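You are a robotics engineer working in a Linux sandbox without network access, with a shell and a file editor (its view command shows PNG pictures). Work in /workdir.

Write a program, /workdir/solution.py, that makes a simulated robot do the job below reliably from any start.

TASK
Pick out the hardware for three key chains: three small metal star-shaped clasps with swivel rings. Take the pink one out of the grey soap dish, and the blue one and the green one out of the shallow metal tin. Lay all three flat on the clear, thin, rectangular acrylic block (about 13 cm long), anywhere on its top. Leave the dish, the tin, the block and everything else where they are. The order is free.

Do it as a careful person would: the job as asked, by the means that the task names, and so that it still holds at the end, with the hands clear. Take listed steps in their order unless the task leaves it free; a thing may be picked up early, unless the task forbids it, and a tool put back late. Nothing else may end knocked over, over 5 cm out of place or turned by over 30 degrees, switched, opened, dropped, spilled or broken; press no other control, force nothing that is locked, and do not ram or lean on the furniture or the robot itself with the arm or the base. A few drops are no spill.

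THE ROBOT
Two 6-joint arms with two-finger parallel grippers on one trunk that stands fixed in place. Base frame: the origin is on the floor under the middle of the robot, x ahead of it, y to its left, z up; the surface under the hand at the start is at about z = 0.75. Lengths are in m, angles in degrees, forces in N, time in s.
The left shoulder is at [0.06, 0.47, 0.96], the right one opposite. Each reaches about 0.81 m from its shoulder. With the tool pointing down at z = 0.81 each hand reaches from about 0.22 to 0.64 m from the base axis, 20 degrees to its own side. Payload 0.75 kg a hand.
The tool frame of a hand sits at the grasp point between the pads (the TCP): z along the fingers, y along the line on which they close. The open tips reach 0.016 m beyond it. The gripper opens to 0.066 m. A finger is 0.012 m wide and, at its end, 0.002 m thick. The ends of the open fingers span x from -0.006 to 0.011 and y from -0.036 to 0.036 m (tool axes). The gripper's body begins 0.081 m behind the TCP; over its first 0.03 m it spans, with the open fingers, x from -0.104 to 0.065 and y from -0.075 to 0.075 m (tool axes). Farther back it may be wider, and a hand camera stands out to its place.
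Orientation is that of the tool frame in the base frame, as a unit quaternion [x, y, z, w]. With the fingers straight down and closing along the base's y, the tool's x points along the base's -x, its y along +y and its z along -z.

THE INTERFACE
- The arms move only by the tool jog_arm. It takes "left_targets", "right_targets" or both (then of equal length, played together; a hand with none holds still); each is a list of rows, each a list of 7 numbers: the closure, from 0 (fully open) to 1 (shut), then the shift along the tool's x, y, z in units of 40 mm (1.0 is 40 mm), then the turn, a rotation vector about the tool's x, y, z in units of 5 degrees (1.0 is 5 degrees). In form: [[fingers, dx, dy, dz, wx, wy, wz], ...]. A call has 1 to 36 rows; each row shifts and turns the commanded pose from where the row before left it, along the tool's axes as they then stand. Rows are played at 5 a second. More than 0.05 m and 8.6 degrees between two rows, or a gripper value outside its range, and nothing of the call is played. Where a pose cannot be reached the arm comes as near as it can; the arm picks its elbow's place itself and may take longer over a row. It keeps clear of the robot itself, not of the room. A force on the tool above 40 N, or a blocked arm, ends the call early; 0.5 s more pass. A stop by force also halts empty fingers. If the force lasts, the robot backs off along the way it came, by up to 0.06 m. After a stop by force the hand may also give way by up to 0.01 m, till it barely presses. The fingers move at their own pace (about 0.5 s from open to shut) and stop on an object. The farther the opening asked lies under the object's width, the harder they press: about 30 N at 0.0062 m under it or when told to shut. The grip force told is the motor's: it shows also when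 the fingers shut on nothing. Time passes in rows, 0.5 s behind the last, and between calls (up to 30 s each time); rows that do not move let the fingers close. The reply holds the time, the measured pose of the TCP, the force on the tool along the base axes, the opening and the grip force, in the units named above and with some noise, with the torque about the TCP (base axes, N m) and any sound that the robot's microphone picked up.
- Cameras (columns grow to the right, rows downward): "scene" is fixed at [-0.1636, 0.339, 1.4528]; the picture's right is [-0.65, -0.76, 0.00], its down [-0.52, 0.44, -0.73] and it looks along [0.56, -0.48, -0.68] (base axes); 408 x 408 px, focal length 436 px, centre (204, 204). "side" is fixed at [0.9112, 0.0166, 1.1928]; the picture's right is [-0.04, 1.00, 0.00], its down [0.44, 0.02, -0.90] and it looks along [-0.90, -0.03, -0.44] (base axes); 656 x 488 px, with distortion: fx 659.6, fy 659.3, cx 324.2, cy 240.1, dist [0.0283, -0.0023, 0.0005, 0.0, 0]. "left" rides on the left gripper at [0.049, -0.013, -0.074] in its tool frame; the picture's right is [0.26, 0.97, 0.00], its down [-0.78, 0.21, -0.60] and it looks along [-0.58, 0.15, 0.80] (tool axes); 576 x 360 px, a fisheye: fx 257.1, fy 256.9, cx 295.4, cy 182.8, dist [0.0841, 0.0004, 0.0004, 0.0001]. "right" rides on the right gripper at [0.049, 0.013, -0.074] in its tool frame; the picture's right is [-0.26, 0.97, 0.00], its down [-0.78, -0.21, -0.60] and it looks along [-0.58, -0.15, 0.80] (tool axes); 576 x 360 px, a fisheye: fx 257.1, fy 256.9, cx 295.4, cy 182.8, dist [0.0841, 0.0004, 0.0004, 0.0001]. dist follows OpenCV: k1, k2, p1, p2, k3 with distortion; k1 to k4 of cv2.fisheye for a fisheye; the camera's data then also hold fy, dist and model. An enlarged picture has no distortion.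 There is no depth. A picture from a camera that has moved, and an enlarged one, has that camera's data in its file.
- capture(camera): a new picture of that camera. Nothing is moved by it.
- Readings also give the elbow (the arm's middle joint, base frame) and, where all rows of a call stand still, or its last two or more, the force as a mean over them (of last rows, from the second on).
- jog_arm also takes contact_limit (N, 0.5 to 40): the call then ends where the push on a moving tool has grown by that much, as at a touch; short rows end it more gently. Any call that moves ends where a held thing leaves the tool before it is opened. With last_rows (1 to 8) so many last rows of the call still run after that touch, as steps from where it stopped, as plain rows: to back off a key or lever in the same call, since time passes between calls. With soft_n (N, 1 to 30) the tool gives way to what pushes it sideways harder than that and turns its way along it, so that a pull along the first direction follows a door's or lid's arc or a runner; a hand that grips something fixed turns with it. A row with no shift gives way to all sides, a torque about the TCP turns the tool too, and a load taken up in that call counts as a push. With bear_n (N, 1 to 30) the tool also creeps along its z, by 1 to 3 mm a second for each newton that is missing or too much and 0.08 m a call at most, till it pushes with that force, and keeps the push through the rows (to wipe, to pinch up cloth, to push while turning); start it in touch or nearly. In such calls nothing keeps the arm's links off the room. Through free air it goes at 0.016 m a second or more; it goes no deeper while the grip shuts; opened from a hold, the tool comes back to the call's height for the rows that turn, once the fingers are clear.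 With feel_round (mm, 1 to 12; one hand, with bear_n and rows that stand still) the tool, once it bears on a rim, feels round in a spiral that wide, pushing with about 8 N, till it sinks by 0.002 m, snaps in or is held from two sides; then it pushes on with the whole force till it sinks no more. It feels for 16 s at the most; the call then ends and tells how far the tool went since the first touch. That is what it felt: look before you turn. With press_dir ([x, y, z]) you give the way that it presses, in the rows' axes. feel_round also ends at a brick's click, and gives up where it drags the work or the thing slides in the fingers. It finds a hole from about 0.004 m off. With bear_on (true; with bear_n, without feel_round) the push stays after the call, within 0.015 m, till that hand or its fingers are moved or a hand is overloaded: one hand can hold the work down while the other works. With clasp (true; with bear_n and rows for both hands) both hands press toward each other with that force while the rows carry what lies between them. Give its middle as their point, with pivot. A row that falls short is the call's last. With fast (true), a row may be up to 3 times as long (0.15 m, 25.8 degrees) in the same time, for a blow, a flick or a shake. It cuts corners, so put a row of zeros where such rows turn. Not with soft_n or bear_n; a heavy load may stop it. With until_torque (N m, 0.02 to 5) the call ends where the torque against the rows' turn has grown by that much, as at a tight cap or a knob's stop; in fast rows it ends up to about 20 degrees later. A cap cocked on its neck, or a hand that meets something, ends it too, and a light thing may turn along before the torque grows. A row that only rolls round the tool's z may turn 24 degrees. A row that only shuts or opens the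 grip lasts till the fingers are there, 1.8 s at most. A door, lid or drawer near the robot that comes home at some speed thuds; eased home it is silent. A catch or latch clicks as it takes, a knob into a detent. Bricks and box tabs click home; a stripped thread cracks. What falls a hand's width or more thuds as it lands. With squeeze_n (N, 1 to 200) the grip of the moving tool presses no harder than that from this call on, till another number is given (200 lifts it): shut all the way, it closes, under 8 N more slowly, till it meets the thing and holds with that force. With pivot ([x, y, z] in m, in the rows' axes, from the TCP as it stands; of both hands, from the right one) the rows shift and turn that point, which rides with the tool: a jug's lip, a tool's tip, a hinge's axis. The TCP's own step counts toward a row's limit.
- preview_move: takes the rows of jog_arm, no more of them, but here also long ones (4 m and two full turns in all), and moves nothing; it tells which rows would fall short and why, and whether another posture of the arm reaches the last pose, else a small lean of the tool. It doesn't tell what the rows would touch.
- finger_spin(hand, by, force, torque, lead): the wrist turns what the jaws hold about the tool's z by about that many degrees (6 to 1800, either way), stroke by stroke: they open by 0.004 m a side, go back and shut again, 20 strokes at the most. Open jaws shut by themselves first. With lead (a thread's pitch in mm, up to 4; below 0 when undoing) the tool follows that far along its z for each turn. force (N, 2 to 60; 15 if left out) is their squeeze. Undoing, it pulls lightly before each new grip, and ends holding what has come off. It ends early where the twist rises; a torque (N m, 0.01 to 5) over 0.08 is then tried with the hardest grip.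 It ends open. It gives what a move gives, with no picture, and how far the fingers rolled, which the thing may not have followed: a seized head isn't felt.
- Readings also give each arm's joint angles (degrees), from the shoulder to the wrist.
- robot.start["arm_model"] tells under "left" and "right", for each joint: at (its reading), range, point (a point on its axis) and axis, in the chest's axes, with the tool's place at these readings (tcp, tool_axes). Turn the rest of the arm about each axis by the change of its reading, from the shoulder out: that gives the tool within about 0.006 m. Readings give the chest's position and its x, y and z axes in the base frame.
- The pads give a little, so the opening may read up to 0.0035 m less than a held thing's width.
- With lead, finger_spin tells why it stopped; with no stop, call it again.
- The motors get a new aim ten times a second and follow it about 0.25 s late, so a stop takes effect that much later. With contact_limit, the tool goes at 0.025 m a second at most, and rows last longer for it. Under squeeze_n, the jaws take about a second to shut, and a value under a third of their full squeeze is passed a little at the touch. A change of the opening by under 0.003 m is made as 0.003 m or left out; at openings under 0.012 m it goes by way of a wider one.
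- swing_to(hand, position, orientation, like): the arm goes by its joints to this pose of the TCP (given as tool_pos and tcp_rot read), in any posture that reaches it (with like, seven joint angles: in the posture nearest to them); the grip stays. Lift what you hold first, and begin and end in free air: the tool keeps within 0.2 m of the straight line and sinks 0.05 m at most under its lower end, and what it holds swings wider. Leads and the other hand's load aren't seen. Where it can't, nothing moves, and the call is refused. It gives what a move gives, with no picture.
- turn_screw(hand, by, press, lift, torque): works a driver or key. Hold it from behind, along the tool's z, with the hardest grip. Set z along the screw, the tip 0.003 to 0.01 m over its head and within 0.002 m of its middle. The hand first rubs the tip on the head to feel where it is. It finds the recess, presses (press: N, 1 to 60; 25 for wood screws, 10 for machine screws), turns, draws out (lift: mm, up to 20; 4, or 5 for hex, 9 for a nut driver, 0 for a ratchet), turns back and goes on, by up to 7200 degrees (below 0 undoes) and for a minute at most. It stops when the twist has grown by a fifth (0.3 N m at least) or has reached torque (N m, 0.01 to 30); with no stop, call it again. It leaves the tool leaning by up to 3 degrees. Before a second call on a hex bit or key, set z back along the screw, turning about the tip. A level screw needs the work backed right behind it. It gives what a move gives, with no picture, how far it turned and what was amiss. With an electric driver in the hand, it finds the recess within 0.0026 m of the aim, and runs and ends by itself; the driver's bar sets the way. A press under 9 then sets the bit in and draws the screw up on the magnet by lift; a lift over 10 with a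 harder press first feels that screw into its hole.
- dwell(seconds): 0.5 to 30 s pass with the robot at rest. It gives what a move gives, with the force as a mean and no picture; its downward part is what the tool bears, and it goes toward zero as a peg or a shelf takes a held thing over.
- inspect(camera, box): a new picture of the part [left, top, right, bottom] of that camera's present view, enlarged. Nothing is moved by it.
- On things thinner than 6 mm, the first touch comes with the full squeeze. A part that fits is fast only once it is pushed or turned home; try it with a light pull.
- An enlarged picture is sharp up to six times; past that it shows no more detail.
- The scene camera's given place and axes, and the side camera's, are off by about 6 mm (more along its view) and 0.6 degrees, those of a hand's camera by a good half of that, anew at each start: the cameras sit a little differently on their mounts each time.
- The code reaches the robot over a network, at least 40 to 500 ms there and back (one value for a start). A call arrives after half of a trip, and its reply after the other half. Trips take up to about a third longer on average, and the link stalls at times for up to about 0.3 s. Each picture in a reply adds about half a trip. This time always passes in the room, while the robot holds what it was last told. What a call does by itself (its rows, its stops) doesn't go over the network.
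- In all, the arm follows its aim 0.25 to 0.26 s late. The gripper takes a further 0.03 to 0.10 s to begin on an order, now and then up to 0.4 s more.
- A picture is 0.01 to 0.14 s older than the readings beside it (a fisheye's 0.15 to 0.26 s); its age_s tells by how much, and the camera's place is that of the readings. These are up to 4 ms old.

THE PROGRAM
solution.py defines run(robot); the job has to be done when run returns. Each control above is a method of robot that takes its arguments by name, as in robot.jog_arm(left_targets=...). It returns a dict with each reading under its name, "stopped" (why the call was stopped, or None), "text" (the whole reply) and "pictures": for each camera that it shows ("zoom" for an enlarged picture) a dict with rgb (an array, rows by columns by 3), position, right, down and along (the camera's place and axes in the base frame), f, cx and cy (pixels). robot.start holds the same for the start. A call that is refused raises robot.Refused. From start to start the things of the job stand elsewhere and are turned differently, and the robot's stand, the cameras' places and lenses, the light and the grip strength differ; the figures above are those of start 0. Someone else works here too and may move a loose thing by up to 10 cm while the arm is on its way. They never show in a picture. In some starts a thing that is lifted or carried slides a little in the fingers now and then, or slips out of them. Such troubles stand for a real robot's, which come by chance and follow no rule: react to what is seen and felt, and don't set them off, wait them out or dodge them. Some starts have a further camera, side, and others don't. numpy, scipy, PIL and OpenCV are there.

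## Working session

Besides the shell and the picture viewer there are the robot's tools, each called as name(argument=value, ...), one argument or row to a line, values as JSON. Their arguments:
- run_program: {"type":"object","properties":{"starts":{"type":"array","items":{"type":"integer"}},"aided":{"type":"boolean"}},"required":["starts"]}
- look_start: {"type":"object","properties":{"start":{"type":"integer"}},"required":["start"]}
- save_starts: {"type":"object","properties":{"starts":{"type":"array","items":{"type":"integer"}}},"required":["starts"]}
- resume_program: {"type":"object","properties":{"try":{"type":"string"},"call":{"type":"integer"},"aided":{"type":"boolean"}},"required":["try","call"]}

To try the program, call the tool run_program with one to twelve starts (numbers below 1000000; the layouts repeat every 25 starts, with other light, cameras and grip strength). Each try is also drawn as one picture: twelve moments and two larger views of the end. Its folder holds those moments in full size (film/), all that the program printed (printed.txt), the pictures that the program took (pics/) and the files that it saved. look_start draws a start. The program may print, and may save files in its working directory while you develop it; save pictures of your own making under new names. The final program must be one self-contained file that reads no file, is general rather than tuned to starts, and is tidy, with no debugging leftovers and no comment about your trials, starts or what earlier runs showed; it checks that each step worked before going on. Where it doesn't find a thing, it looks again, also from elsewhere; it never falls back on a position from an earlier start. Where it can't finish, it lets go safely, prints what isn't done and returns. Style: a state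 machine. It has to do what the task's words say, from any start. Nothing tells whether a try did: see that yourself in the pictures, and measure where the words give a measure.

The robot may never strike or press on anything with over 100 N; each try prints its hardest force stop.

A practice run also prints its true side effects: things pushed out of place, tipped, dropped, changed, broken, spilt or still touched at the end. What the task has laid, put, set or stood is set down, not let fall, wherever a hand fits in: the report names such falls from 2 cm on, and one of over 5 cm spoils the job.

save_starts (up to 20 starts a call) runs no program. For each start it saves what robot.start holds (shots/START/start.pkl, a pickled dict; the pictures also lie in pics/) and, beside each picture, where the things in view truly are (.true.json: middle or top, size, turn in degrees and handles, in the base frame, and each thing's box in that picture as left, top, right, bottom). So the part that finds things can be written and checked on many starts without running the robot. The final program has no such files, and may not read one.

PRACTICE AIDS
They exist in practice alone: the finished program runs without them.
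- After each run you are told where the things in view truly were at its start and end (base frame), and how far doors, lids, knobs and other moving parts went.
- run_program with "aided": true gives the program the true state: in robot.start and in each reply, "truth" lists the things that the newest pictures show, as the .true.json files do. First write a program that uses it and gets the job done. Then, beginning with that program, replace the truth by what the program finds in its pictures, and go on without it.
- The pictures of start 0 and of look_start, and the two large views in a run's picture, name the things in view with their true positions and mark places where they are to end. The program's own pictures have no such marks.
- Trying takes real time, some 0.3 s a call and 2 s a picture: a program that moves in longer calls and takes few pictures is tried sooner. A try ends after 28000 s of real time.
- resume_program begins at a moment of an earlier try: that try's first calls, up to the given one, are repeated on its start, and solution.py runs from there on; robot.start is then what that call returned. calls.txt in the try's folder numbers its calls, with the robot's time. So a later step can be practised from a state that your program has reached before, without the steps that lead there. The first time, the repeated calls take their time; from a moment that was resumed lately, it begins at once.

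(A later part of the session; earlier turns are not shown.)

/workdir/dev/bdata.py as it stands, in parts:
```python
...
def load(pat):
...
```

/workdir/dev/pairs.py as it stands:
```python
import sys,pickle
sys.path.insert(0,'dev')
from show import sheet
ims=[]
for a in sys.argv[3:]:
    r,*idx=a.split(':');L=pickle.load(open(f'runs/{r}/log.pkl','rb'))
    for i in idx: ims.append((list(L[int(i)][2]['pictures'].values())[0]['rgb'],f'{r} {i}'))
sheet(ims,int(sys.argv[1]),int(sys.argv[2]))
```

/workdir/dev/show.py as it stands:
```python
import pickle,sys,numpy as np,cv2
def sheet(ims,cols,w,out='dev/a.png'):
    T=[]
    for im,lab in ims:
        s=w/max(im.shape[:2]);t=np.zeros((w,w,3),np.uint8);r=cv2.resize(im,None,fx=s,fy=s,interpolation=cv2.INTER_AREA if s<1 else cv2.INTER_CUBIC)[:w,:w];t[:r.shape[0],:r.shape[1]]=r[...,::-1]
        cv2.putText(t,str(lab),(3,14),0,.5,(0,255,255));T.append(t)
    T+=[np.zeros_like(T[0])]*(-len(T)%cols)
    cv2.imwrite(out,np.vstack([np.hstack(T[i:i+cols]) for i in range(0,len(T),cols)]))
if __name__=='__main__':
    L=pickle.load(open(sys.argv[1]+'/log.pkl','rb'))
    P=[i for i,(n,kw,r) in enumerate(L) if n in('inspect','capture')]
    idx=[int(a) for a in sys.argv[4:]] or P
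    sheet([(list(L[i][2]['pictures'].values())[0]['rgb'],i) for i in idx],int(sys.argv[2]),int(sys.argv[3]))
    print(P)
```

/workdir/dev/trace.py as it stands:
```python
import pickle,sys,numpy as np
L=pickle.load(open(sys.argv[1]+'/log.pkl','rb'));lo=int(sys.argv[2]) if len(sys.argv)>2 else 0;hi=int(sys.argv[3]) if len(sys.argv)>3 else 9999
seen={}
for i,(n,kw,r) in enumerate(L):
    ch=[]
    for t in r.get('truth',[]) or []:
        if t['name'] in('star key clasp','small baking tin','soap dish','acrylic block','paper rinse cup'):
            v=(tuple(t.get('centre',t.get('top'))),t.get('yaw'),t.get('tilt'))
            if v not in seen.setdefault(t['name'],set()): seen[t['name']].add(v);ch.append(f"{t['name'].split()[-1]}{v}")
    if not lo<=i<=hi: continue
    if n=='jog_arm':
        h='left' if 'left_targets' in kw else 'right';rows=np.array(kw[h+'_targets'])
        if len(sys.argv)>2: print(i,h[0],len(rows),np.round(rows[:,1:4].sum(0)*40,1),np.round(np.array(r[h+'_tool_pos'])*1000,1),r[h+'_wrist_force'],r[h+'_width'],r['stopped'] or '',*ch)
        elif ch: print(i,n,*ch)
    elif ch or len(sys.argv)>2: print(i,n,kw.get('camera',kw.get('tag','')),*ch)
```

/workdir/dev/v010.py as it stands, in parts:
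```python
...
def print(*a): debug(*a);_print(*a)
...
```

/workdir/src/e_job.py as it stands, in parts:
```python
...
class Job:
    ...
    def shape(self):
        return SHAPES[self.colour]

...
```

run_program(
  starts=[1,8,30],
  aided=true,
)

```text
start 1: the program ran to its end; ended at 951 s after 650 calls; force stops 0; side effects: soap was to be left alone; picture: runs/013_start1/film.png
truly, at the start (base frame, m): star key clasp middle [0.338, -0.219, 0.761], turned -95.0 degrees; acrylic block top [0.303, -0.031, 0.759], turned -47.0 degrees; star key clasp middle [0.371, 0.146, 0.756], turned -90.0 degrees; star key clasp middle [0.37, 0.196, 0.756], turned -90.0 degrees; clay cat charm middle [0.41, -0.14, 0.757], turned -90.0 degrees; pink clasp gate middle [0.33, -0.226, 0.762], turned to -0.0 degrees (shut 0.0, open 28.0); thick paintbrush middle [0.481, -0.033, 0.845], turned 124.0 degrees; soap dish middle [0.34, -0.22, 0.762], turned 0.0 degrees; pink swivel ring middle [0.348, -0.242, 0.761], turned to 2.8 degrees (shut 0.0, open 360.0); charm clasp middle [0.407, -0.137, 0.752], turned to 0.0 degrees (shut 0.0, open 360.0); yellow swivel ring middle [0.405, -0.117, 0.752], turned to -0.0 degrees (shut -100.0, open 100.0); green clasp gate middle [0.363, 0.187, 0.756], turned to -0.0 degrees (shut 0.0, open 28.0); green swivel ring middle [0.383, 0.173, 0.756], turned to 0.0 degrees (shut 0.0, open 360.0); small baking tin middle [0.37, 0.17, 0.757], turned -90.0 degrees; blue swivel ring middle [0.377, 0.158, 0.756], turned to -0.0 degrees (shut 0.0, open 360.0); medium paintbrush middle [0.487, -0.018, 0.832], turned 127.0 degrees
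truly, at the end (base frame, m): star key clasp middle [0.318, -0.06, 0.761], turned -34.0 degrees; acrylic block top [0.3, -0.033, 0.759], turned -47.0 degrees; star key clasp middle [0.302, -0.037, 0.761], turned -126.0 degrees; star key clasp middle [0.274, 0.001, 0.761], turned -60.0 degrees; unpainted bear middle [0.321, 0.41, 0.754], turned -75.0 degrees; unpainted bear middle [0.301, 0.48, 0.754], turned -110.0 degrees; unpainted heart middle [0.384, 0.45, 0.754], turned -80.0 degrees; unpainted heart middle [0.399, 0.515, 0.754], turned -125.0 degrees; soap dish middle [0.299, -0.199, 0.762], turned -5.0 degrees; acrylic clay roller middle [0.36, 0.593, 0.762], turned -87.0 degrees; silicone clay shaper middle [0.51, 0.455, 0.753], turned 7.0 degrees; small baking tin middle [0.38, 0.157, 0.757], turned -90.0 degrees; varnish brush middle [0.54, 0.41, 0.754], turned -10.0 degrees; clay cat charm middle [0.41, -0.14, 0.757], turned -90.0 degrees; ink pad lid middle [0.568, -0.39, 0.763], turned to -0.0 degrees (shut 0.0, open 170.0); charm clasp middle [0.407, -0.137, 0.752], turned to 0.0 degrees (shut 0.0, open 360.0)
truly, parts that move: pink clasp gate turns from 0 (shut) to 28 (open) degrees: -0 at the start, -0 to 28 on the way, -0 at the end; pink swivel ring turns from 0 (shut) to 360 (open) degrees: 2.8 at the start, -5.1 to 46.3 on the way, 11.2 at the end; charm clasp turns from 0 (shut) to 360 (open) degrees: 0 at the start, 0 to 0 on the way, 0 at the end; yellow swivel ring turns from -100 (shut) to 100 (open) degrees: -0 at the start, -0 to -0 on the way, -0 at the end; green clasp gate turns from 0 (shut) to 28 (open) degrees: -0 at the start, -0 to 28 on the way, -0 at the end; green swivel ring turns from 0 (shut) to 360 (open) degrees: 0 at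 the start, -0.4 to 7.1 on the way, 6.2 at the end; blue swivel ring turns from 0 (shut) to 360 (open) degrees: -0 at the start, -0 to 0.5 on the way, 0.4 at the end; case snap tab turns from 0 (shut) to 25 (open) degrees: -0 at the start, -0 to -0 on the way, -0 at the end
All three clasps lie on the block.

start 8: the program ran to its end; ended at 938 s after 800 calls; force stops 0; side effects: none; picture: runs/013_start8/film.png
truly, at the start (base frame, m): star key clasp middle [0.388, -0.269, 0.761], turned -95.0 degrees; acrylic block top [0.359, -0.029, 0.759], turned -5.0 degrees; star key clasp middle [0.421, 0.096, 0.756], turned -90.0 degrees; star key clasp middle [0.42, 0.146, 0.756], turned -90.0 degrees; pink clasp gate middle [0.38, -0.276, 0.762], turned to -0.0 degrees (shut 0.0, open 28.0); pink swivel ring middle [0.398, -0.292, 0.761], turned to 2.8 degrees (shut 0.0, open 360.0); soap dish middle [0.39, -0.27, 0.762], turned 0.0 degrees; thick paintbrush middle [0.531, -0.083, 0.845], turned 124.0 degrees; green clasp gate middle [0.413, 0.137, 0.756], turned to -0.0 degrees (shut 0.0, open 28.0); clay cat charm middle [0.46, -0.19, 0.757], turned -90.0 degrees; small baking tin middle [0.42, 0.12, 0.757], turned -90.0 degrees; blue swivel ring middle [0.427, 0.108, 0.756], turned to -0.0 degrees (shut 0.0, open 360.0); green swivel ring middle [0.433, 0.123, 0.756], turned to 0.0 degrees (shut 0.0, open 360.0); yellow swivel ring middle [0.455, -0.167, 0.752], turned to -0.0 degrees (shut -100.0, open 100.0); medium paintbrush middle [0.537, -0.068, 0.832], turned 127.0 degrees; bear key charm middle [0.446, -0.117, 0.754], turned -90.0 degrees
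truly, at the end (base frame, m): star key clasp middle [0.386, -0.024, 0.761], turned -73.0 degrees; acrylic block top [0.36, -0.028, 0.759], turned -5.0 degrees; star key clasp middle [0.362, -0.018, 0.761], turned 102.0 degrees; star key clasp middle [0.335, -0.025, 0.761], turned -163.0 degrees; unpainted bear middle [0.371, 0.36, 0.754], turned -75.0 degrees; unpainted bear middle [0.351, 0.43, 0.754], turned -110.0 degrees; soap dish middle [0.396, -0.263, 0.762], turned 3.0 degrees; unpainted heart middle [0.434, 0.4, 0.754], turned -80.0 degrees; unpainted heart middle [0.449, 0.465, 0.754], turned -125.0 degrees; acrylic clay roller middle [0.41, 0.543, 0.762], turned -87.0 degrees; clay cat charm middle [0.46, -0.19, 0.757], turned -90.0 degrees; yellow swivel ring middle [0.455, -0.167, 0.752], turned to -0.0 degrees (shut -100.0, open 100.0); silicone clay shaper middle [0.56, 0.405, 0.753], turned 7.0 degrees; varnish brush middle [0.59, 0.36, 0.754], turned -10.0 degrees; soft clay lump middle [0.405, 0.66, 0.767]; bear key charm middle [0.446, -0.117, 0.754], turned -90.0 degrees
truly, parts that move: pink clasp gate turns from 0 (shut) to 28 (open) degrees: -0 at the start, -0 to 28 on the way, -0 at the end; pink swivel ring turns from 0 (shut) to 360 (open) degrees: 2.8 at the start, -3.6 to 2.8 on the way, -1.5 at the end; green clasp gate turns from 0 (shut) to 28 (open) degrees: -0 at the start, -0 to 28 on the way, -0 at the end; blue swivel ring turns from 0 (shut) to 360 (open) degrees: -0 at the start, -13.9 to 4.8 on the way, 4.8 at the end; green swivel ring turns from 0 (shut) to 360 (open) degrees: 0 at the start, -0.3 to 1.3 on the way, -0.3 at the end; yellow swivel ring turns from -100 (shut) to 100 (open) degrees: -0 at the start, -0 to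 -0 on the way, -0 at the end; blue clasp gate turns from 0 (shut) to 28 (open) degrees: -0 at the start, -0 to 10.8 on the way, -0 at the end; pliers handle turns from 0 (shut) to 34 (open) degrees: -0 at the start, -0 to -0 on the way, -0 at the end
grip, blue clasp: something keeps the fingers from coming down
carry, blue clasp: the clasp is not in the fingers
grip, pink clasp: something keeps the fingers from coming down
All three clasps lie on the block.

start 30: the program ran to its end; ended at 1864 s after 1078 calls; force stops 0; side effects: clasp blue tipped; soap was to be left alone; picture: runs/013_start30/film.png
truly, at the start (base frame, m): star key clasp middle [0.288, -0.169, 0.761], turned -95.0 degrees; acrylic block top [0.238, -0.034, 0.759], turned 92.0 degrees; star key clasp middle [0.321, 0.196, 0.756], turned -90.0 degrees; star key clasp middle [0.32, 0.246, 0.756], turned -90.0 degrees; thick paintbrush middle [0.431, 0.017, 0.845], turned 124.0 degrees; medium paintbrush middle [0.437, 0.033, 0.832], turned 127.0 degrees; thin paintbrush middle [0.435, 0.044, 0.826], turned 154.0 degrees; paper cup middle [0.502, 0.218, 0.806], turned -90.0 degrees; bottle cap middle [0.512, 0.146, 0.841], turned -43.0 degrees; paper rinse cup middle [0.419, 0.042, 0.806], turned -90.0 degrees; acrylic block middle [0.238, -0.034, 0.754], turned 92.0 degrees; case snap tab middle [0.47, -0.002, 0.817], turned to -0.0 degrees (shut 0.0, open 25.0); bear key charm middle [0.346, -0.017, 0.754], turned -90.0 degrees; clay cat charm middle [0.36, -0.09, 0.757], turned -90.0 degrees; yellow swivel ring middle [0.355, -0.067, 0.752], turned to -0.0 degrees (shut -100.0, open 100.0); green swivel ring middle [0.333, 0.223, 0.756], turned to 0.0 degrees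 (shut 0.0, open 360.0)
truly, at the end (base frame, m): star key clasp middle [0.244, -0.06, 0.761], turned -134.0 degrees; acrylic block top [0.243, -0.039, 0.759], turned 92.0 degrees; star key clasp middle [0.305, 0.211, 0.756], turned -177.0 degrees; star key clasp middle [0.238, 0.0, 0.761], turned -98.0 degrees; unpainted bear middle [0.271, 0.46, 0.754], turned -75.0 degrees; unpainted heart middle [0.334, 0.5, 0.754], turned -80.0 degrees; small baking tin middle [0.322, 0.224, 0.757], turned -90.0 degrees; blue swivel ring middle [0.317, 0.218, 0.756], turned to -6.2 degrees (shut 0.0, open 360.0); unpainted bear middle [0.251, 0.53, 0.754], turned -110.0 degrees; unpainted heart middle [0.349, 0.566, 0.754], turned -125.0 degrees; silicone clay shaper middle [0.46, 0.505, 0.753], turned 7.0 degrees; varnish brush middle [0.49, 0.46, 0.754], turned -10.0 degrees; paper cup middle [0.502, 0.218, 0.806], turned -90.0 degrees; ink pad lid middle [0.518, -0.34, 0.763], turned to -0.0 degrees (shut 0.0, open 170.0); ink pad middle [0.52, -0.34, 0.755], turned -82.0 degrees; kraft backing card middle [0.5, -0.49, 0.75], turned -85.0 degrees
truly, parts that move: case snap tab turns from 0 (shut) to 25 (open) degrees: -0 at the start, -0 to -0 on the way, -0 at the end; yellow swivel ring turns from -100 (shut) to 100 (open) degrees: -0 at the start, -0 to -0 on the way, -0 at the end; green swivel ring turns from 0 (shut) to 360 (open) degrees: 0 at the start, 0 to 5.5 on the way, 5.5 at the end; blue swivel ring turns from 0 (shut) to 360 (open) degrees: -0 at the start, -80.7 to 24.3 on the way, -6.2 at the end; pink swivel ring turns from 0 (shut) to 360 (open) degrees: 2.8 at the start, 1.3 to 30 on the way, 6.2 at the end; pink clasp gate turns from 0 (shut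) to 28 (open) degrees: -0 at the start, -0 to -0 on the way, -0 at the end; ink pad lid turns from 0 (shut) to 170 (open) degrees: -0 at the start, -0 to -0 on the way, -0 at the end; green clasp gate turns from 0 (shut) to 28 (open) degrees: -0 at the start, -0 to 28 on the way, -0 at the end
search, blue clasp: the clasp is not where it was
grip, blue clasp: something keeps the fingers from coming down
grip, blue clasp: something keeps the fingers from coming down
lift, blue clasp: the left arm was stopped: stopped in row 2 (left hand): the held thing left the tool; the commanded pose is now the measured one
search, blue clasp: the clasp was not found
search, blue clasp: the clasp was not found
search, blue clasp: the clasp was not found
search, blue clasp: the clasp was not found
search, blue clasp: the clasp was not found
search, blue clasp: the clasp was not found
search, blue clasp: the clasp was not found
search, blue clasp: the clasp was not found
lift, pink clasp: the clasp is not in the fingers
Not on the block: blue
```

```bash
cd /workdir; for d in runs/013*; do echo == $d; grep -v "wide\|laid\|hover\|place\|fingers l\|fingers r" $d/debug.txt | cut -c1-150; done
```

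```text
== runs/013_start1
[8] pick blue [365.9 141.1] 54  [0.37 0.69 0.57] -> 0
[8] forced 0
[44] grip blue skew [-0.  -0.4  4.7] yaw -106 miss [-0.3  0.2 -0.6] True
[48]   held 0.0194 0.96 [-1.5  0.1 -0.3] [2. 0.] -1
[55] scrambled blue [366.5 156.3 757. ]
[58] pick blue [364.7 158.6] -103  [0.38 0.5  0.56] -> 0
[58] forced 2
[85] grip blue skew [-0.1 -0.3  4.8] yaw -123 miss [-1.   0.7 -1.2] True
[89]   held 0.0208 0.91 [-5.3  0.4  2.1] [6. 1.] 10
[97] scrambled blue [385.3 162.5 757. ]
[100] pick blue [385.7 163.6] 113  [0.23 0.35 0.39] -> 0
[100] forced 1
[127] grip blue skew [-0.2 -0.3  5.3] yaw -156 miss [ 1.3  1.1 -1.5] True
[131]   held 0.0343 0.92 [ 1.3 -0.7 -2.1] [ 2. -0.] 1
[139] scrambled blue [345.3 147.7 757. ]
[142] pick blue [340.4 146.8] -4  [0.36 0.56 0.41] -> 0
[166] grip blue skew [ 0.2 -0.   4.7] yaw -170 miss [ 1.3  1.3 -0. ] True
[170]   held 0.0186 0.9 [ 2.8  0.3 -0.9] [ 0. -0.] 10
[181]   held 0.0184 0.96 [ 3.4  0.4 -0.8] [1. 2.] 14
[202] pick green [333.3 206.1] -11  [0.26 0.46 0.38 0.56] -> 0
[202] forced 0
[227] grip green skew [-0.2  0.   4.6] yaw 116 miss [-1.1  1.6 -0.7] True
[231]   held 0.0254 0.94 [-0.3  0.3 -0.7] [3. 1.] 2
[239] scrambled green [357.7 182.3 757. ]
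[242] pick green [358.6 182.4] -60  [0.26 0.42 0.48 0.54] -> 0
[242] forced 3
[268] grip green skew [ 0.1 -0.1  4.9] yaw -150 miss [-0.5 -1.4 -0.8] True
[272]   held 0.0421 0.93 [-0.9  0.9 -1.4] [2. 0.] 2
[281] scrambled green [370.4 115.7 757. ]
[284] pick green [368.3 106.1] 80  [0.41 0.45 0.35 0.74] -> 2
[284] forced 2
[309] grip green skew [-0.2 -0.1  4.8] yaw -118 miss [ 0.3 -0.2 -0.4] True
[313]   held 0.0257 0.95 [ 0.1 -0.3 -0.8] [ 1. -1.] -3
[322] scrambled green [386.8 125.  757. ]
[325] pick green [387.8 126.4] -171  [0.31 0.44 0.42 0.36] -> 0
[325] forced 1
[351] grip green skew [ 0.1 -0.1  4.8] yaw -117 miss [-1.6 -0.  -1.2] True
[368] grip green skew [ 0.1 -0.1  4.8] yaw -117 miss [ 0.3 -0.5 -1.4] True
[372]   held 0.0235 0.79 [-3.2 -0.   1. ] [ 5. -0.] -6
[382] scrambled green [372.5 116.2 757. ]
[385] pick green [368.2 114.5] 20  [0.27 0.55 0.42 0.45] -> 0
[410] grip green skew [-0.2 -0.   4.9] yaw -34 miss [-1.3 -0.3 -1.2] True
[414]   held 0.0254 0.83 [-1.7  0.2 -0.9] [ 1. -1.] 0
[424]   held 0.0254 0.88 [-1.3 -0.  -1.6] [ 2. -0.] 0
[447] pick pink [ 332.8 -230.4] -66  [0.6  0.77 0.9  1.57] -> 0
[483] grip pink skew [ 0.8 -1.5  2.4] yaw 62 miss [-0.2  0.2 -0.6] True
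[487]   held 0.0254 0.94 [ 0.3 -0.1 -0.8] [3. 2.] 1
[496] scrambled pink [ 363.7 -241.9  762. ]
[499] pick pink [ 360.  -233.4] -152  [0.87 0.78 1.21 1.35] -> 1
[525] grip pink skew [ 1.  -2.2  2.6] yaw -98 miss [-0.5  0.5 -3.9] False
[529]   held 0.0273 0.88 [ 1.3  0.6 -4.5] [ 1. -1.] 2
[539] scrambled pink [ 319.4 -225.8  762. ]
[542] pick pink [ 311.5 -227.8] -161  [1.03 0.65 1.05 1.23] -> 1
[568] grip pink skew [ 1.  -2.4  2.6] yaw -108 miss [-1.3 -1.3 -0.3] True
[572]   held 0.0235 0.78 [-3.7 -0.9 -1. ] [-9. -1.] -4
[581] scrambled pink [ 298.  -216.2  762. ]
[584] pick pink [ 305.7 -215.1] 178  [0.46 0.72 1.12 0.7 ] -> 0
[608] grip pink skew [ 0.3 -1.5  2.5] yaw 124 miss [-0.7 -1.8 -0.7] True
[612]   held 0.0251 0.88 [ 1.1 -0.5 -1.7] [4. 1.] 6
[624]   held 0.0251 0.86 [ 1.3 -0.4 -1.9] [ 1. -0.] 6
[630]   held 0.0251 0.86 [ 1.3 -0.3 -1.9] [ 1. -0.] 6
[650] All three clasps lie on the block.
== runs/013_start30
[8] pick blue [315.5 209.5] 64  [0.45 0.63 0.64] -> 0
[8] forced 0
[17] search, blue clasp: the clasp is not where it was
[20] pick blue [283.7 226.2] -25  [0.27 0.62 0.44] -> 0
[59] grip blue skew [-1.7 -0.5 -4.1] yaw 166 miss [-2.1 -0.6  0.4] True
[73] grip blue skew [-1.7 -0.5 -4.1] yaw 166 miss [-0.5  0.6  0.1] True
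[77]   held 0.0192 0.94 [ 1.4  0.3 -0.9] [2. 1.] 7
[86] scrambled blue [294. 246. 757.]
[89] pick blue [296.6 246.6] -27  [0.39 0.61 0.62] -> 0
[89] forced 2
[113] grip blue skew [-1.7 -1.6 -4.4] yaw -47 miss [ 1.5 -0.5  3.3] True
[113] grip, blue clasp: something keeps the fingers from coming down
[117] pick blue [301.4 246.2] -27  [0.39 0.58 1.1 ] -> 0
[141] grip blue skew [-1.6 -0.5 -4. ] yaw 167 miss [-0.4  1.2  2.1] True
[141] grip, blue clasp: something keeps the fingers from coming down
[145] pick blue [297.3 246.6] -27  [0.88 0.6  1.11] -> 1
[171] grip blue skew [-2.1 -1.2 -5.6] yaw -120 miss [ 0.7  0.2 -1.8] True
[175]   held 0.0342 0.8 [ 1.7  0.7 -2.9] [-3. -2.] 0
[184] scrambled blue [305.7 250.1 757. ]
[187] pick blue [304.9 249.8] -22  [0.36 0.6  0.54] -> 0
[187] forced 1
[212] grip blue skew [-1.9 -0.6 -6. ] yaw -114 miss [ 0.4 -1.7 -0.5] True
[217] lift, blue clasp: the left arm was stopped: stopped in row 2 (left hand): the held thing left the tool; the commanded pose is now the measured o
[265] search, blue clasp: the clasp was not found
[309] search, blue clasp: the clasp was not found
[353] search, blue clasp: the clasp was not found
[397] search, blue clasp: the clasp was not found
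[441] search, blue clasp: the clasp was not found
[485] search, blue clasp: the clasp was not found
[529] search, blue clasp: the clasp was not found
[573] search, blue clasp: the clasp was not found
[576] pick green [320.3 250.6] -55  [0.31 0.48 0.49 0.5 ] -> 0
[576] forced 0
[602] grip green skew [-2.1 -1.2 -5.9] yaw -110 miss [ 0.1 -0.2 -2.3] True
[606]   held 0.0251 0.87 [ 1.7 -0.  -2.1] [1. 0.] 6
[614] scrambled green [325.4 253.4 757. ]
[617] pick green [322.4 253.6] 90  [0.35 0.48 0.55 0.4 ] -> 0
[617] forced 3
[642] grip green skew [-2.1 -0.9 -3.7] yaw -177 miss [-1.8  0.2 -0.1] True
[656] grip green skew [-2.1 -0.9 -3.7] yaw -177 miss [-0.2 -0.   0.2] True
[660]   held 0.0428 0.92 [ 1.9 -0.8 -0.4] [ 3. -1.] 1
[670] scrambled green [321.3 178.3 757. ]
[673] pick green [313.2 171.2] 12  [0.45 0.52 0.66 0.45] -> 3
[673] forced 2
[698] grip green skew [-2.1 -0.5 -4.2] yaw 174 miss [-1.1  0.   0.1] True
[702]   held 0.0256 0.95 [ 1.1 -0.1 -1.5] [ 0. -0.] -1
[713] scrambled green [324.3 237.3 757. ]
[716] pick green [325.2 241.7] 155  [0.27 0.5  0.54 0.51] -> 0
[716] forced 1
[743] grip green skew [-2.  -1.1 -4.4] yaw -150 miss [-0.7 -0.4 -1.6] True
[747]   held 0.0236 0.75 [-3.2  0.3  1.5] [4. 0.] -5
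[755] scrambled green [297.1 242.2 757. ]
[758] pick green [294.2 238.6] 18  [0.3  0.45 0.55 0.56] -> 0
[785] grip green skew [-2.  -1.3 -4.7] yaw -37 miss [-0.3 -0.2 -2.2] True
[789]   held 0.0253 0.86 [-0.8  0.2 -1.7] [1. 1.] 1
[802]   held 0.0253 0.88 [-0.8  0.  -1.5] [1. 0.] 1
[824] pick pink [ 287.9 -177.6] -64  [0.66 0.75 0.9  1.4 ] -> 0
[860] grip pink skew [ 0.7 -0.7 -0.6] yaw 62 miss [-0.9 -0.3 -0.5] True
[864]   held 0.0253 0.95 [-0.8  0.  -1. ] [5. 1.] 3
[872] scrambled pink [ 319.  -184.5  762. ]
[875] pick pink [ 318.  -183.4] 62  [1.06 0.95 0.78 1.14] -> 2
[899] grip pink skew [ 1.  -0.3 -0.7] yaw 46 miss [ 1.8 -0.5  0.1] True
[915] grip pink skew [ 1.  -0.3 -0.7] yaw 45 miss [ 1.2 -0.4 -0.2] True
[918] lift, pink clasp: the clasp is not in the fingers
[925] pick pink [ 316.3 -175.6] 72  [0.8  1.02 1.24 1.01] -> 0
[952] grip pink skew [ 1.  -1.1 -1.7] yaw -162 miss [-0.9  0.8 -2.4] True
[956]   held 0.0253 0.85 [-0.5  0.1 -3.3] [-9.  1.] 4
[964] scrambled pink [ 289.  -182.4  762. ]
[967] pick pink [ 287.4 -185.3] 166  [0.68 1.05 0.97 0.6 ] -> 3
[990] grip pink skew [ 1.3 -0.5 -0.5] yaw -103 miss [-2.9 -2.5 -2.8] False
[1005] grip pink skew [ 1.3 -0.5 -0.5] yaw -102 miss [-1.5 -1.9 -2.3] False
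[1009]   held 0.0481 0.87 [-0.5 -2.8 -4.1] [-6.  6.] 1
[1017] scrambled pink [ 274.1 -170.3  762. ]
[1020] pick pink [ 283.  -165.7] -162  [0.59 1.   0.99 0.82] -> 0
[1045] grip pink skew [ 0.5 -0.7 -1. ] yaw 143 miss [-1.2  0.6 -1. ] True
[1049]   held 0.0181 0.87 [ 6.7 -2.3 -2.2] [7. 5.] 16
[1058]   held 0.0181 0.84 [ 7.  -2.3 -2.3] [8. 8.] 17
[1078] Not on the block: blue
== runs/013_start8
[10]   search blue [0.32  0.18  0.758] 0.81 [424.4  99.8 742.8]
[10] pick blue [416.1 103.1] 55  [0.39 0.81 0.61] -> 0
[10] forced 0
[49] grip blue skew [-1.7  0.2  2.2] yaw -108 miss [ 0.2  2.1 -0. ] True
[53]   held 0.0179 0.97 [ 4.9  0.9 -0.9] [2. 0.] 17
[64] scrambled blue [438.  141.4 757. ]
[67] pick blue [436.2 150.2] 72  [0.31 0.4  0.55] -> 0
[67] forced 2
[95] grip blue skew [-1.5 -0.   2.7] yaw -128 miss [ 0.  -0.4 -2.1] True
[99]   held 0.0208 0.9 [ 2.2  0.3 -0.7] [12.  2.] 9
[110] scrambled blue [414.5 150.7 757. ]
[113] pick blue [412.2 152.3] 99  [0.38 0.5  0.53] -> 0
[113] forced 1
[135] grip blue skew [-1.1 -0.   3. ] yaw -172 miss [ 1.7  0.5 -3.3] False
[150] grip blue skew [-1.1 -0.   3. ] yaw -172 miss [ 1.  -0.4 -3.1] False
[154]   held 0.0342 0.93 [ 2.  -0.8 -3.6] [-3. -7.] -1
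[163] scrambled blue [452.5 143.7 757. ]
[166] pick blue [457.  151.3] -149  [0.23 0.41 0.43] -> 0
[190] grip blue skew [-1.5 -0.1  2.8] yaw -135 miss [ 0.3 -0.9  5.6] True
[190] grip, blue clasp: something keeps the fingers from coming down
[194] pick blue [457.5 149.5] -149  [0.73 0.41 0.43] -> 1
[218] grip blue skew [-1.4 -0.6  2.3] yaw 120 miss [-1.2  0.3  0.4] True
[224]   held 0.0202 0.83 [-2.7 -5.2  2.9] [-0. -6.] 0
[228] carry, blue clasp: the clasp is not in the fingers
[233] pick blue [462.2 149.6] -150  [0.76 0.9  0.45] -> 2
[260] grip blue skew [-1.7 -0.2  3.4] yaw -170 miss [ 1.6  2.2 -1. ] True
[278] grip blue skew [-1.7 -0.2  3.4] yaw -170 miss [-2.6 -1.4  0.7] True
[295] grip blue skew [-1.7 -0.2  3.4] yaw -170 miss [-1.6 -0.   0.6] False
[299]   held 0.0208 0.89 [-3.9  0.8  2.2] [10. -2.] 11
[311]   held 0.0208 0.93 [-3.4  0.6  1.8] [11. -2.] 11
[314]   held 0.0208 0.93 [-3.5  0.7  2.1] [12. -2.] 11
[327] pick green [439.1 142.5] -60  [0.29 0.48 0.51 0.54] -> 0
[327] forced 0
[353] grip green skew [-1.6 -0.   2.5] yaw -115 miss [ 0.1  1.1 -2.1] True
[357]   held 0.025 0.86 [ 1.5 -0.1 -1.9] [2. 1.] 6
[365] scrambled green [454.6 123.7 757. ]
[368] pick green [459. 122.] -128  [0.22 0.43 0.43 0.42] -> 0
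[368] forced 3
[393] grip green skew [-1.4  0.   3.1] yaw -38 miss [-1.4  0.3 -0.3] True
[397]   held 0.0422 0.95 [-0.8 -0.4 -0.8] [2. 1.] 0
[407] scrambled green [425.2  79.9 757. ]
[410] pick green [434.   83.9] -164  [0.4  0.6  0.57 0.62] -> 0
[410] forced 2
[436] grip green skew [-1.6 -0.   3.4] yaw 178 miss [ 1.5  2.8 -1.1] True
[454] grip green skew [-1.6 -0.   3.4] yaw 178 miss [ 0.4  1.1 -1. ] True
[458]   held 0.0256 0.89 [ 0.1  0.5 -1.7] [1. 0.] -4
[467] scrambled green [430.3 133.9 757. ]
[470] pick green [429.1 136.8] -43  [0.28 0.39 0.49 0.54] -> 0
[470] forced 1
[502] grip green skew [-1.3 -0.   3.9] yaw -169 miss [ 0.2  2.8 -0.2] True
[506]   held 0.0234 0.93 [ 4.1  0.9 -0.5] [ 2. -1.] -5
[515] scrambled green [471.8 106.4 757. ]
[518] pick green [472.  111.1] -26  [0.24 0.42 0.44 0.42] -> 0
[543] grip green skew [-1.6 -0.3  2.6] yaw 98 miss [ 0.1 -0.9 -0.8] True
[547]   held 0.0253 0.95 [-0.1  0.3 -0.9] [1. 0.] 1
[558]   held 0.0253 0.94 [ 0.2  0.4 -0.8] [1. 0.] 1
[582] pick pink [ 388.4 -271.6] -63  [0.49 0.67 0.75 1.22] -> 0
[619] grip pink skew [-0.4 -1.  -2.1] yaw -119 miss [-0.   0.6 -1.5] True
[623]   held 0.0253 0.87 [-0.9 -0.3 -1.7] [2. 1.] 0
[631] scrambled pink [ 421.8 -288.3  762. ]
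[634] pick pink [ 420.7 -283.3] 62  [0.88 0.88 0.75 0.96] -> 2
[657] grip pink skew [ 0.5 -1.1 -2.1] yaw 44 miss [ 4.3 -0.2  4.3] True
[657] grip, pink clasp: something keeps the fingers from coming down
[661] pick pink [ 421.2 -280. ] 62  [0.9  0.9  1.28 0.96] -> 1
[686] grip pink skew [ 0.6 -0.9 -2.7] yaw 115 miss [-0.4  1.2 -0.9] True
[690]   held 0.0176 0.89 [ 7.   2.3 -2. ] [3. 3.] -17
[697] scrambled pink [ 410.7 -273.9  762. ]
[700] pick pink [ 410.9 -268.6] -169  [0.38 0.59 0.85 0.93] -> 0
[725] grip pink skew [ 0.4 -0.6 -2.4] yaw 137 miss [-0.3  1.5 -1.1] True
[729]   held 0.0253 0.87 [-0.7 -0.4 -1.5] [ 4. -1.] 2
[737] scrambled pink [ 377.7 -266.6  762. ]
[740] pick pink [ 374.2 -264.5] 0  [0.67 0.64 0.74 0.68] -> 1
[764] grip pink skew [-0.3 -1.  -2.2] yaw -126 miss [-0.5  0.7 -0.8] True
[768]   held 0.0234 0.92 [-0.2 -0.  -0.6] [ 2. -1.] -9
[783]   held 0.0234 0.92 [-0.3 -0.  -0.7] [ 2. -2.] -10
[800] All three clasps lie on the block.
```

```bash
cd /workdir; python3 dev/trace.py runs/013_start30 205 225 | cut -c1-200;  python3 dev/trace.py runs/013_start30 | grep dish | cut -c1-150;  echo; python3 dev/trace.py runs/013_start1 | grep dish | cut -c1-150; python3 dev/pairs.py 4 400 013_start30:113:141:171:175:212:223:225:227 013_start8:190:218:224:233
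```

```text
205 inspect left
206 l 1 [-0.1  0.7  5. ] [305.8 246.2 781.3] [-2.7, 1.4, 5.3] 0.046 
207 l 1 [-0.3  0.3  4.3] [306.1 246.4 777.3] [-2.5, 1.8, 6.3] 0.046 
208 l 1 [-0.6  0.   2.3] [306.7 245.2 774.3] [0.3, 1.0, 5.5] 0.046 
209 l 1 [ 0.4 -0.9  1.5] [307.2 245.3 773.6] [0.8, -1.1, 6.2] 0.046 
210 l 1 [ 0.3 -0.7  1.5] [307.3 244.8 773.3] [2.7, -3.2, 9.8] 0.0458  clasp((0.303, 0.244, 0.758), -170.0, 10) clasp((0.323, 0.244, 0.756), -91.0, 0)
211 l 1 [ 0.3 -0.7  1.5] [307.4 244.8 773.3] [-2.2, 1.0, 12.6] 0.0458 
212 inspect left
213 l 5 [0. 0. 0.] [307.2 244.6 773.8] [-0.7, -0.4, 13.7] 0.0181  clasp((0.303, 0.234, 0.761), 150.0, 29) clasp((0.315, 0.248, 0.756), -94.0, 0)
214 l 5 [0. 0. 0.] [307.4 244.5 773.7] [4.0, -5.6, 16.3] 0.0173  clasp((0.303, 0.234, 0.761), 147.0, 32)
215 l 5 [0. 0. 0.] [307.7 244.5 773.7] [-3.0, 2.6, 7.2] 0.0122  clasp((0.301, 0.229, 0.762), 123.0, 30) clasp((0.315, 0.249, 0.756), -95.0, 1)
216 l 5 [0. 0. 0.] [307.7 244.5 773.7] [-3.2, 1.7, 9.2] 0.012 
217 l 2 [ -5.4  12.1 -26.1] [311.9 240.4 785.1] [-4.7, 4.2, 0.7] 0.0 stopped in row 2 (left hand): the held thing left the tool; the commanded pose is now the measured one clasp((0.295, 0.222, 0.766),
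218 l 5 [0. 0. 0.] [311.8 240.2 785.1] [1.3, -1.2, 0.9] 0.0061 
219 l 5 [0. 0. 0.] [311.8 240.3 785.1] [0.4, -1.6, 1.0] 0.0061 
220 l 1 [ -3.4   7.8 -17.1] [315.6 237.7 794.2] [2.2, -2.7, -9.1] 0.0061 
221 l 1 [  0.9  -3.2 -21.1] [310.4 242.5 814.2] [-1.0, 1.4, -9.1] 0.0061 
222 l 7 [   4.1   -2.9 -162.8] [309.7 241.6 974.3] [1.1, 0.2, -8.1] 0.0061 
223 l 17 [ 12.3 -12.2   0.3] [291.5 244.9 981.1] [10.9, -8.8, 0.4] 0.0659 
224 inspect left
225 l 5 [ -5.7 -66.3  -2.3] [303.1 182.4 987.3] [-8.5, 11.5, -5.1] 0.0659 
2 jog_arm dish((0.29, -0.17, 0.762), 0.0, 0)
857 jog_arm clasp((0.289, -0.168, 0.761), -95.0, 1) dish((0.291, -0.169, 0.762), 0.0, 0)
861 jog_arm clasp((0.291, -0.169, 0.762), -98.0, 4) dish((0.289, -0.167, 0.762), 0.0, 0)
900 jog_arm dish((0.289, -0.166, 0.762), 0.0, 0)
916 jog_arm clasp((0.314, -0.176, 0.76), 42.0, 12) dish((0.29, -0.167, 0.762), 0.0, 0)
953 jog_arm clasp((0.314, -0.174, 0.76), 40.0, 12) dish((0.29, -0.161, 0.762), -4.0, 0)
986 jog_arm clasp((0.282, -0.183, 0.76), 137.0, 12) dish((0.289, -0.161, 0.762), -3.0, 0)
987 jog_arm dish((0.289, -0.162, 0.762), -3.0, 0)
1001 jog_arm dish((0.288, -0.162, 0.762), -3.0, 0)
1004 jog_arm clasp((0.281, -0.183, 0.76), 137.0, 12) dish((0.287, -0.161, 0.762), -3.0, 0)
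1006 jog_arm clasp((0.28, -0.183, 0.76), 137.0, 13) dish((0.285, -0.16, 0.762), -4.0, 0)
1008 jog_arm clasp((0.282, -0.178, 0.768), 137.0, 13) dish((0.286, -0.156, 0.77), -4.0, 1)
1010 jog_arm clasp((0.281, -0.179, 0.785), 137.0, 13) dish((0.285, -0.157, 0.787), -4.0, 1)
1011 jog_arm clasp((0.281, -0.179, 0.786), 137.0, 13) dish((0.285, -0.157, 0.788), -4.0, 1)
1012 jog_arm clasp((0.282, -0.163, 0.798), 165.0, 13) dish((0.276, -0.141, 0.8), 24.0, 1)
1013 jog_arm clasp((0.283, -0.161, 0.787), 166.0, 13) dish((0.276, -0.139, 0.789), 25.0, 1)
1014 jog_arm clasp((0.282, -0.163, 0.78), 166.0, 12) dish((0.275, -0.141, 0.782), 25.0, 0)
1016 jog_arm clasp((0.281, -0.163, 0.76), 167.0, 13) dish((0.274, -0.141, 0.762), 24.0, 0)
1046 jog_arm clasp((0.286, -0.165, 0.761), 152.0, 15) dish((0.272, -0.144, 0.762), 24.0, 0)
1047 jog_arm dish((0.273, -0.144, 0.762), 24.0, 0)

0 start  clasp((0.338, -0.219, 0.761), -95.0, 1) block((0.303, -0.031, 0.759), -47.0, None) clasp((0.371, 0.146, 0.756), -90.0, 0) clasp((0.37, 0.196,
482 jog_arm clasp((0.339, -0.218, 0.761), -95.0, 1) dish((0.34, -0.219, 0.762), 0.0, 0)
484 jog_arm clasp((0.34, -0.216, 0.761), -95.0, 1) dish((0.34, -0.216, 0.762), 0.0, 0)
528 jog_arm clasp((0.364, -0.228, 0.769), 175.0, 2) dish((0.344, -0.212, 0.769), -3.0, 2)
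529 inspect right clasp((0.364, -0.228, 0.77), 175.0, 2) dish((0.344, -0.212, 0.77), -3.0, 2)
530 jog_arm clasp((0.362, -0.229, 0.787), 175.0, 2) dish((0.342, -0.214, 0.787), -4.0, 2)
531 jog_arm clasp((0.362, -0.229, 0.789), 175.0, 2) dish((0.342, -0.214, 0.789), -4.0, 2)
532 jog_arm clasp((0.355, -0.223, 0.791), 174.0, 2) dish((0.335, -0.207, 0.791), -4.0, 2)
533 jog_arm clasp((0.318, -0.22, 0.789), 174.0, 2) dish((0.299, -0.204, 0.788), -5.0, 2)
534 jog_arm clasp((0.32, -0.218, 0.789), 174.0, 3) dish((0.3, -0.202, 0.789), -5.0, 3)
535 jog_arm clasp((0.321, -0.217, 0.786), 173.0, 2) dish((0.301, -0.201, 0.786), -6.0, 2)
536 jog_arm clasp((0.317, -0.221, 0.78), 173.0, 2) dish((0.298, -0.204, 0.78), -6.0, 2)
538 jog_arm clasp((0.309, -0.224, 0.76), 168.0, 10) dish((0.298, -0.205, 0.762), -5.0, 0)
569 jog_arm clasp((0.311, -0.226, 0.762), 167.0, 13) dish((0.295, -0.204, 0.762), -6.0, 0)
570 jog_arm dish((0.295, -0.204, 0.762), -5.0, 0)
609 jog_arm clasp((0.299, -0.212, 0.761), 142.0, 0) dish((0.298, -0.2, 0.762), -5.0, 0)
611 jog_arm clasp((0.304, -0.207, 0.77), 142.0, 2) dish((0.299, -0.199, 0.762), -5.0, 0)Traceback (most recent call last):
  File "/workdir/dev/pairs.py", line 7, in <module>
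    for i in idx: ims.append((list(L[int(i)][2]['pictures'].values())[0]['rgb'],f'{r} {i}'))
                              ~~~~~~~~~~~~~~~~~~~~~~~~~~~~~~~~~~~~~~~^^^
IndexError: list index out of range
```

View /workdir/dev/a.png

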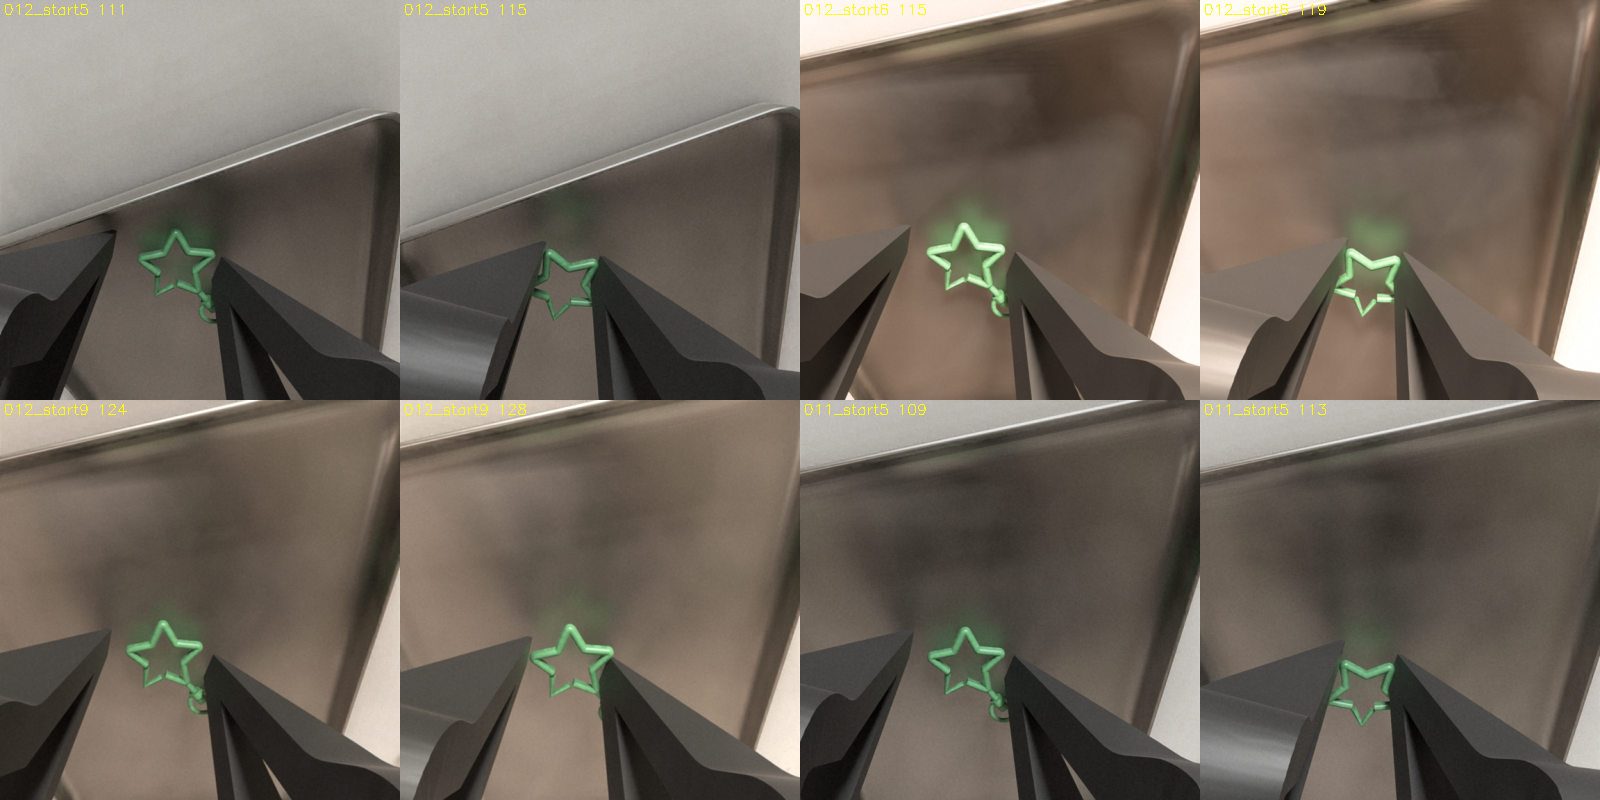

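```bash
cd /workdir; python3 dev/pairs.py 4 400 013_start30:113:141:212:224:1005:1009:915:952 013_start1:525:529:568:572
```

```text
(no output)
```

View /workdir/dev/a.png

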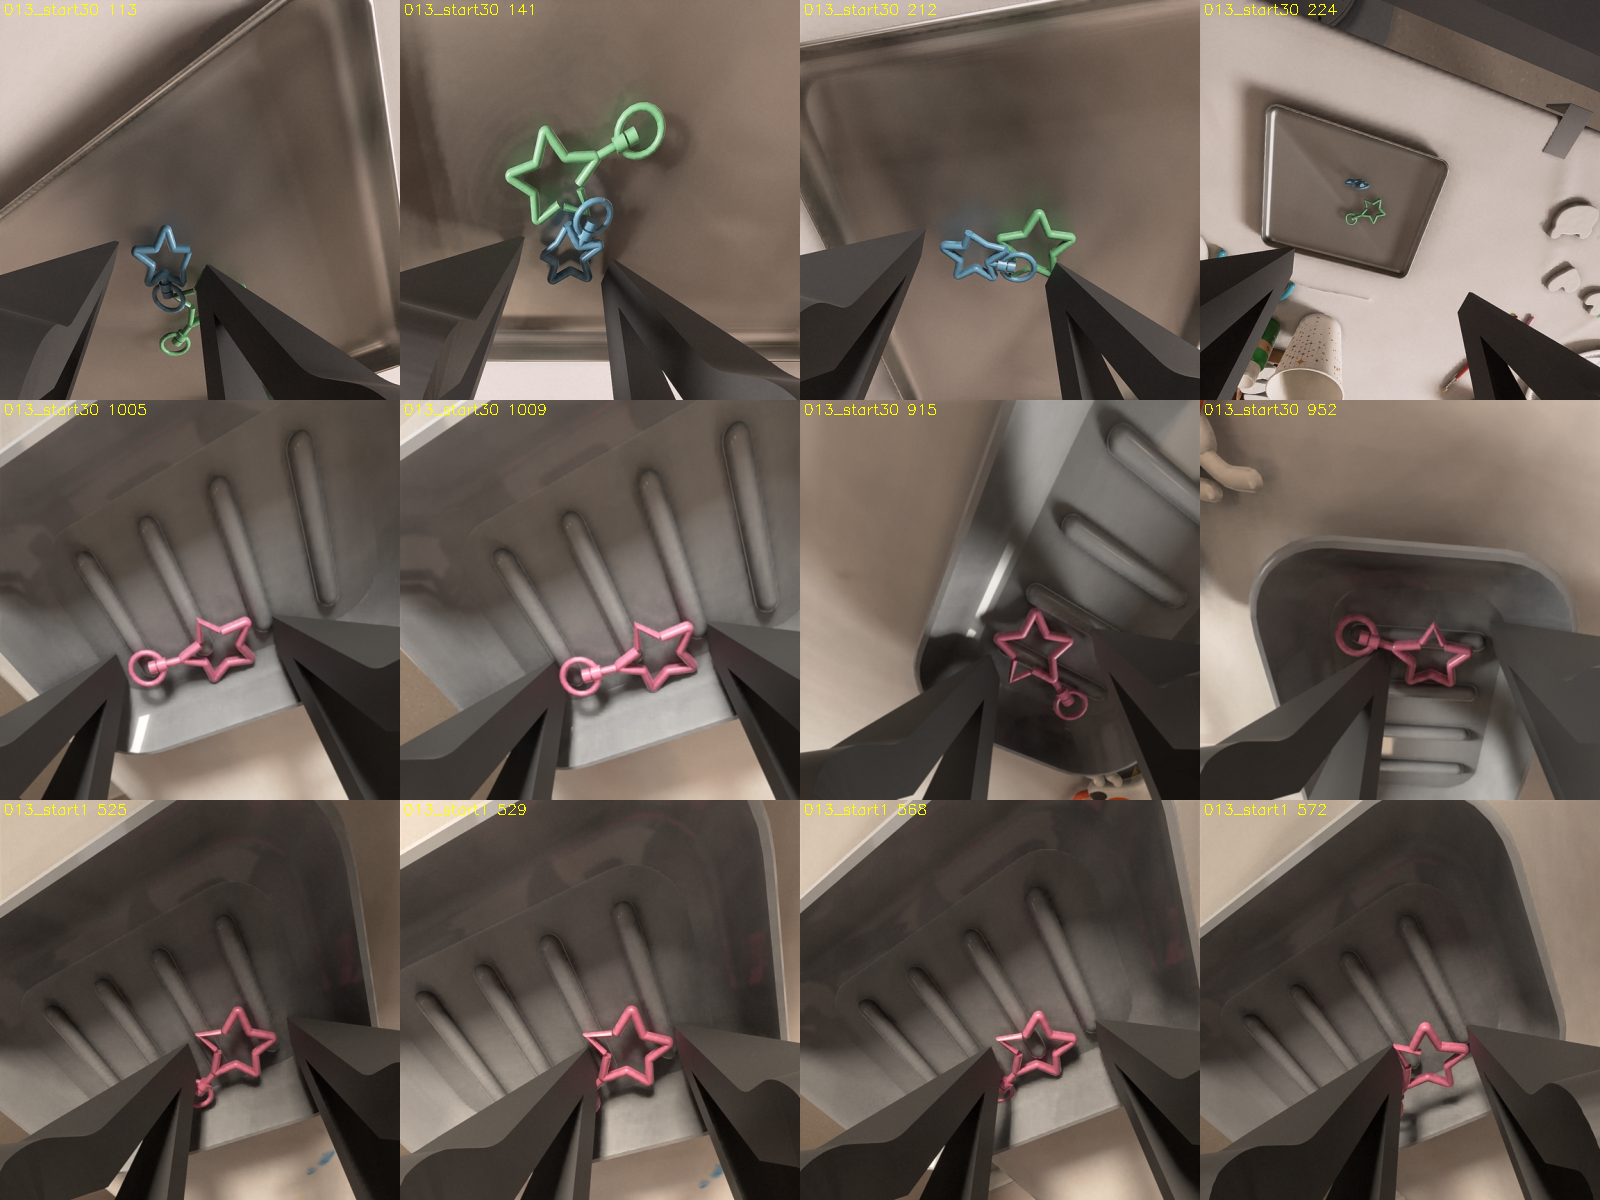

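```bash
cd /workdir; python3 dev/trace.py runs/013_start30 217 600 | grep clasp | cut -c1-250 | head; python3 - <<'E'
import pickle,cv2,sys
sys.path.insert(0,'dev')
from show import sheet
L=pickle.load(open('runs/013_start30/log.pkl','rb'))
P=[i for i in range(224,620) if L[i][0]=='inspect']
im=lambda i:L[i][2]['pictures']['zoom']['rgb']
print(im(224).shape)
h,w=im(224).shape[:2]
sheet([(im(224)[int(h*.35):int(h*.65),int(w*.25):int(w*.55)],224)]+[(im(i),i) for i in (576,581,583)],4,400)
print([t for t in L[583][2]['truth'] if 'star' in t['name']])
E
```

```text
217 l 2 [ -5.4  12.1 -26.1] [311.9 240.4 785.1] [-4.7, 4.2, 0.7] 0.0 stopped in row 2 (left hand): the held thing left the tool; the commanded pose is now the measured one clasp((0.295, 0.222, 0.766), -75.0, 90) clasp((0.319, 0.246, 0.756), -85.0, 0)
(576, 576, 3)Traceback (most recent call last):
  File "<stdin>", line 9, in <module>
  File "<stdin>", line 6, in <lambda>
KeyError: 'zoom'
```

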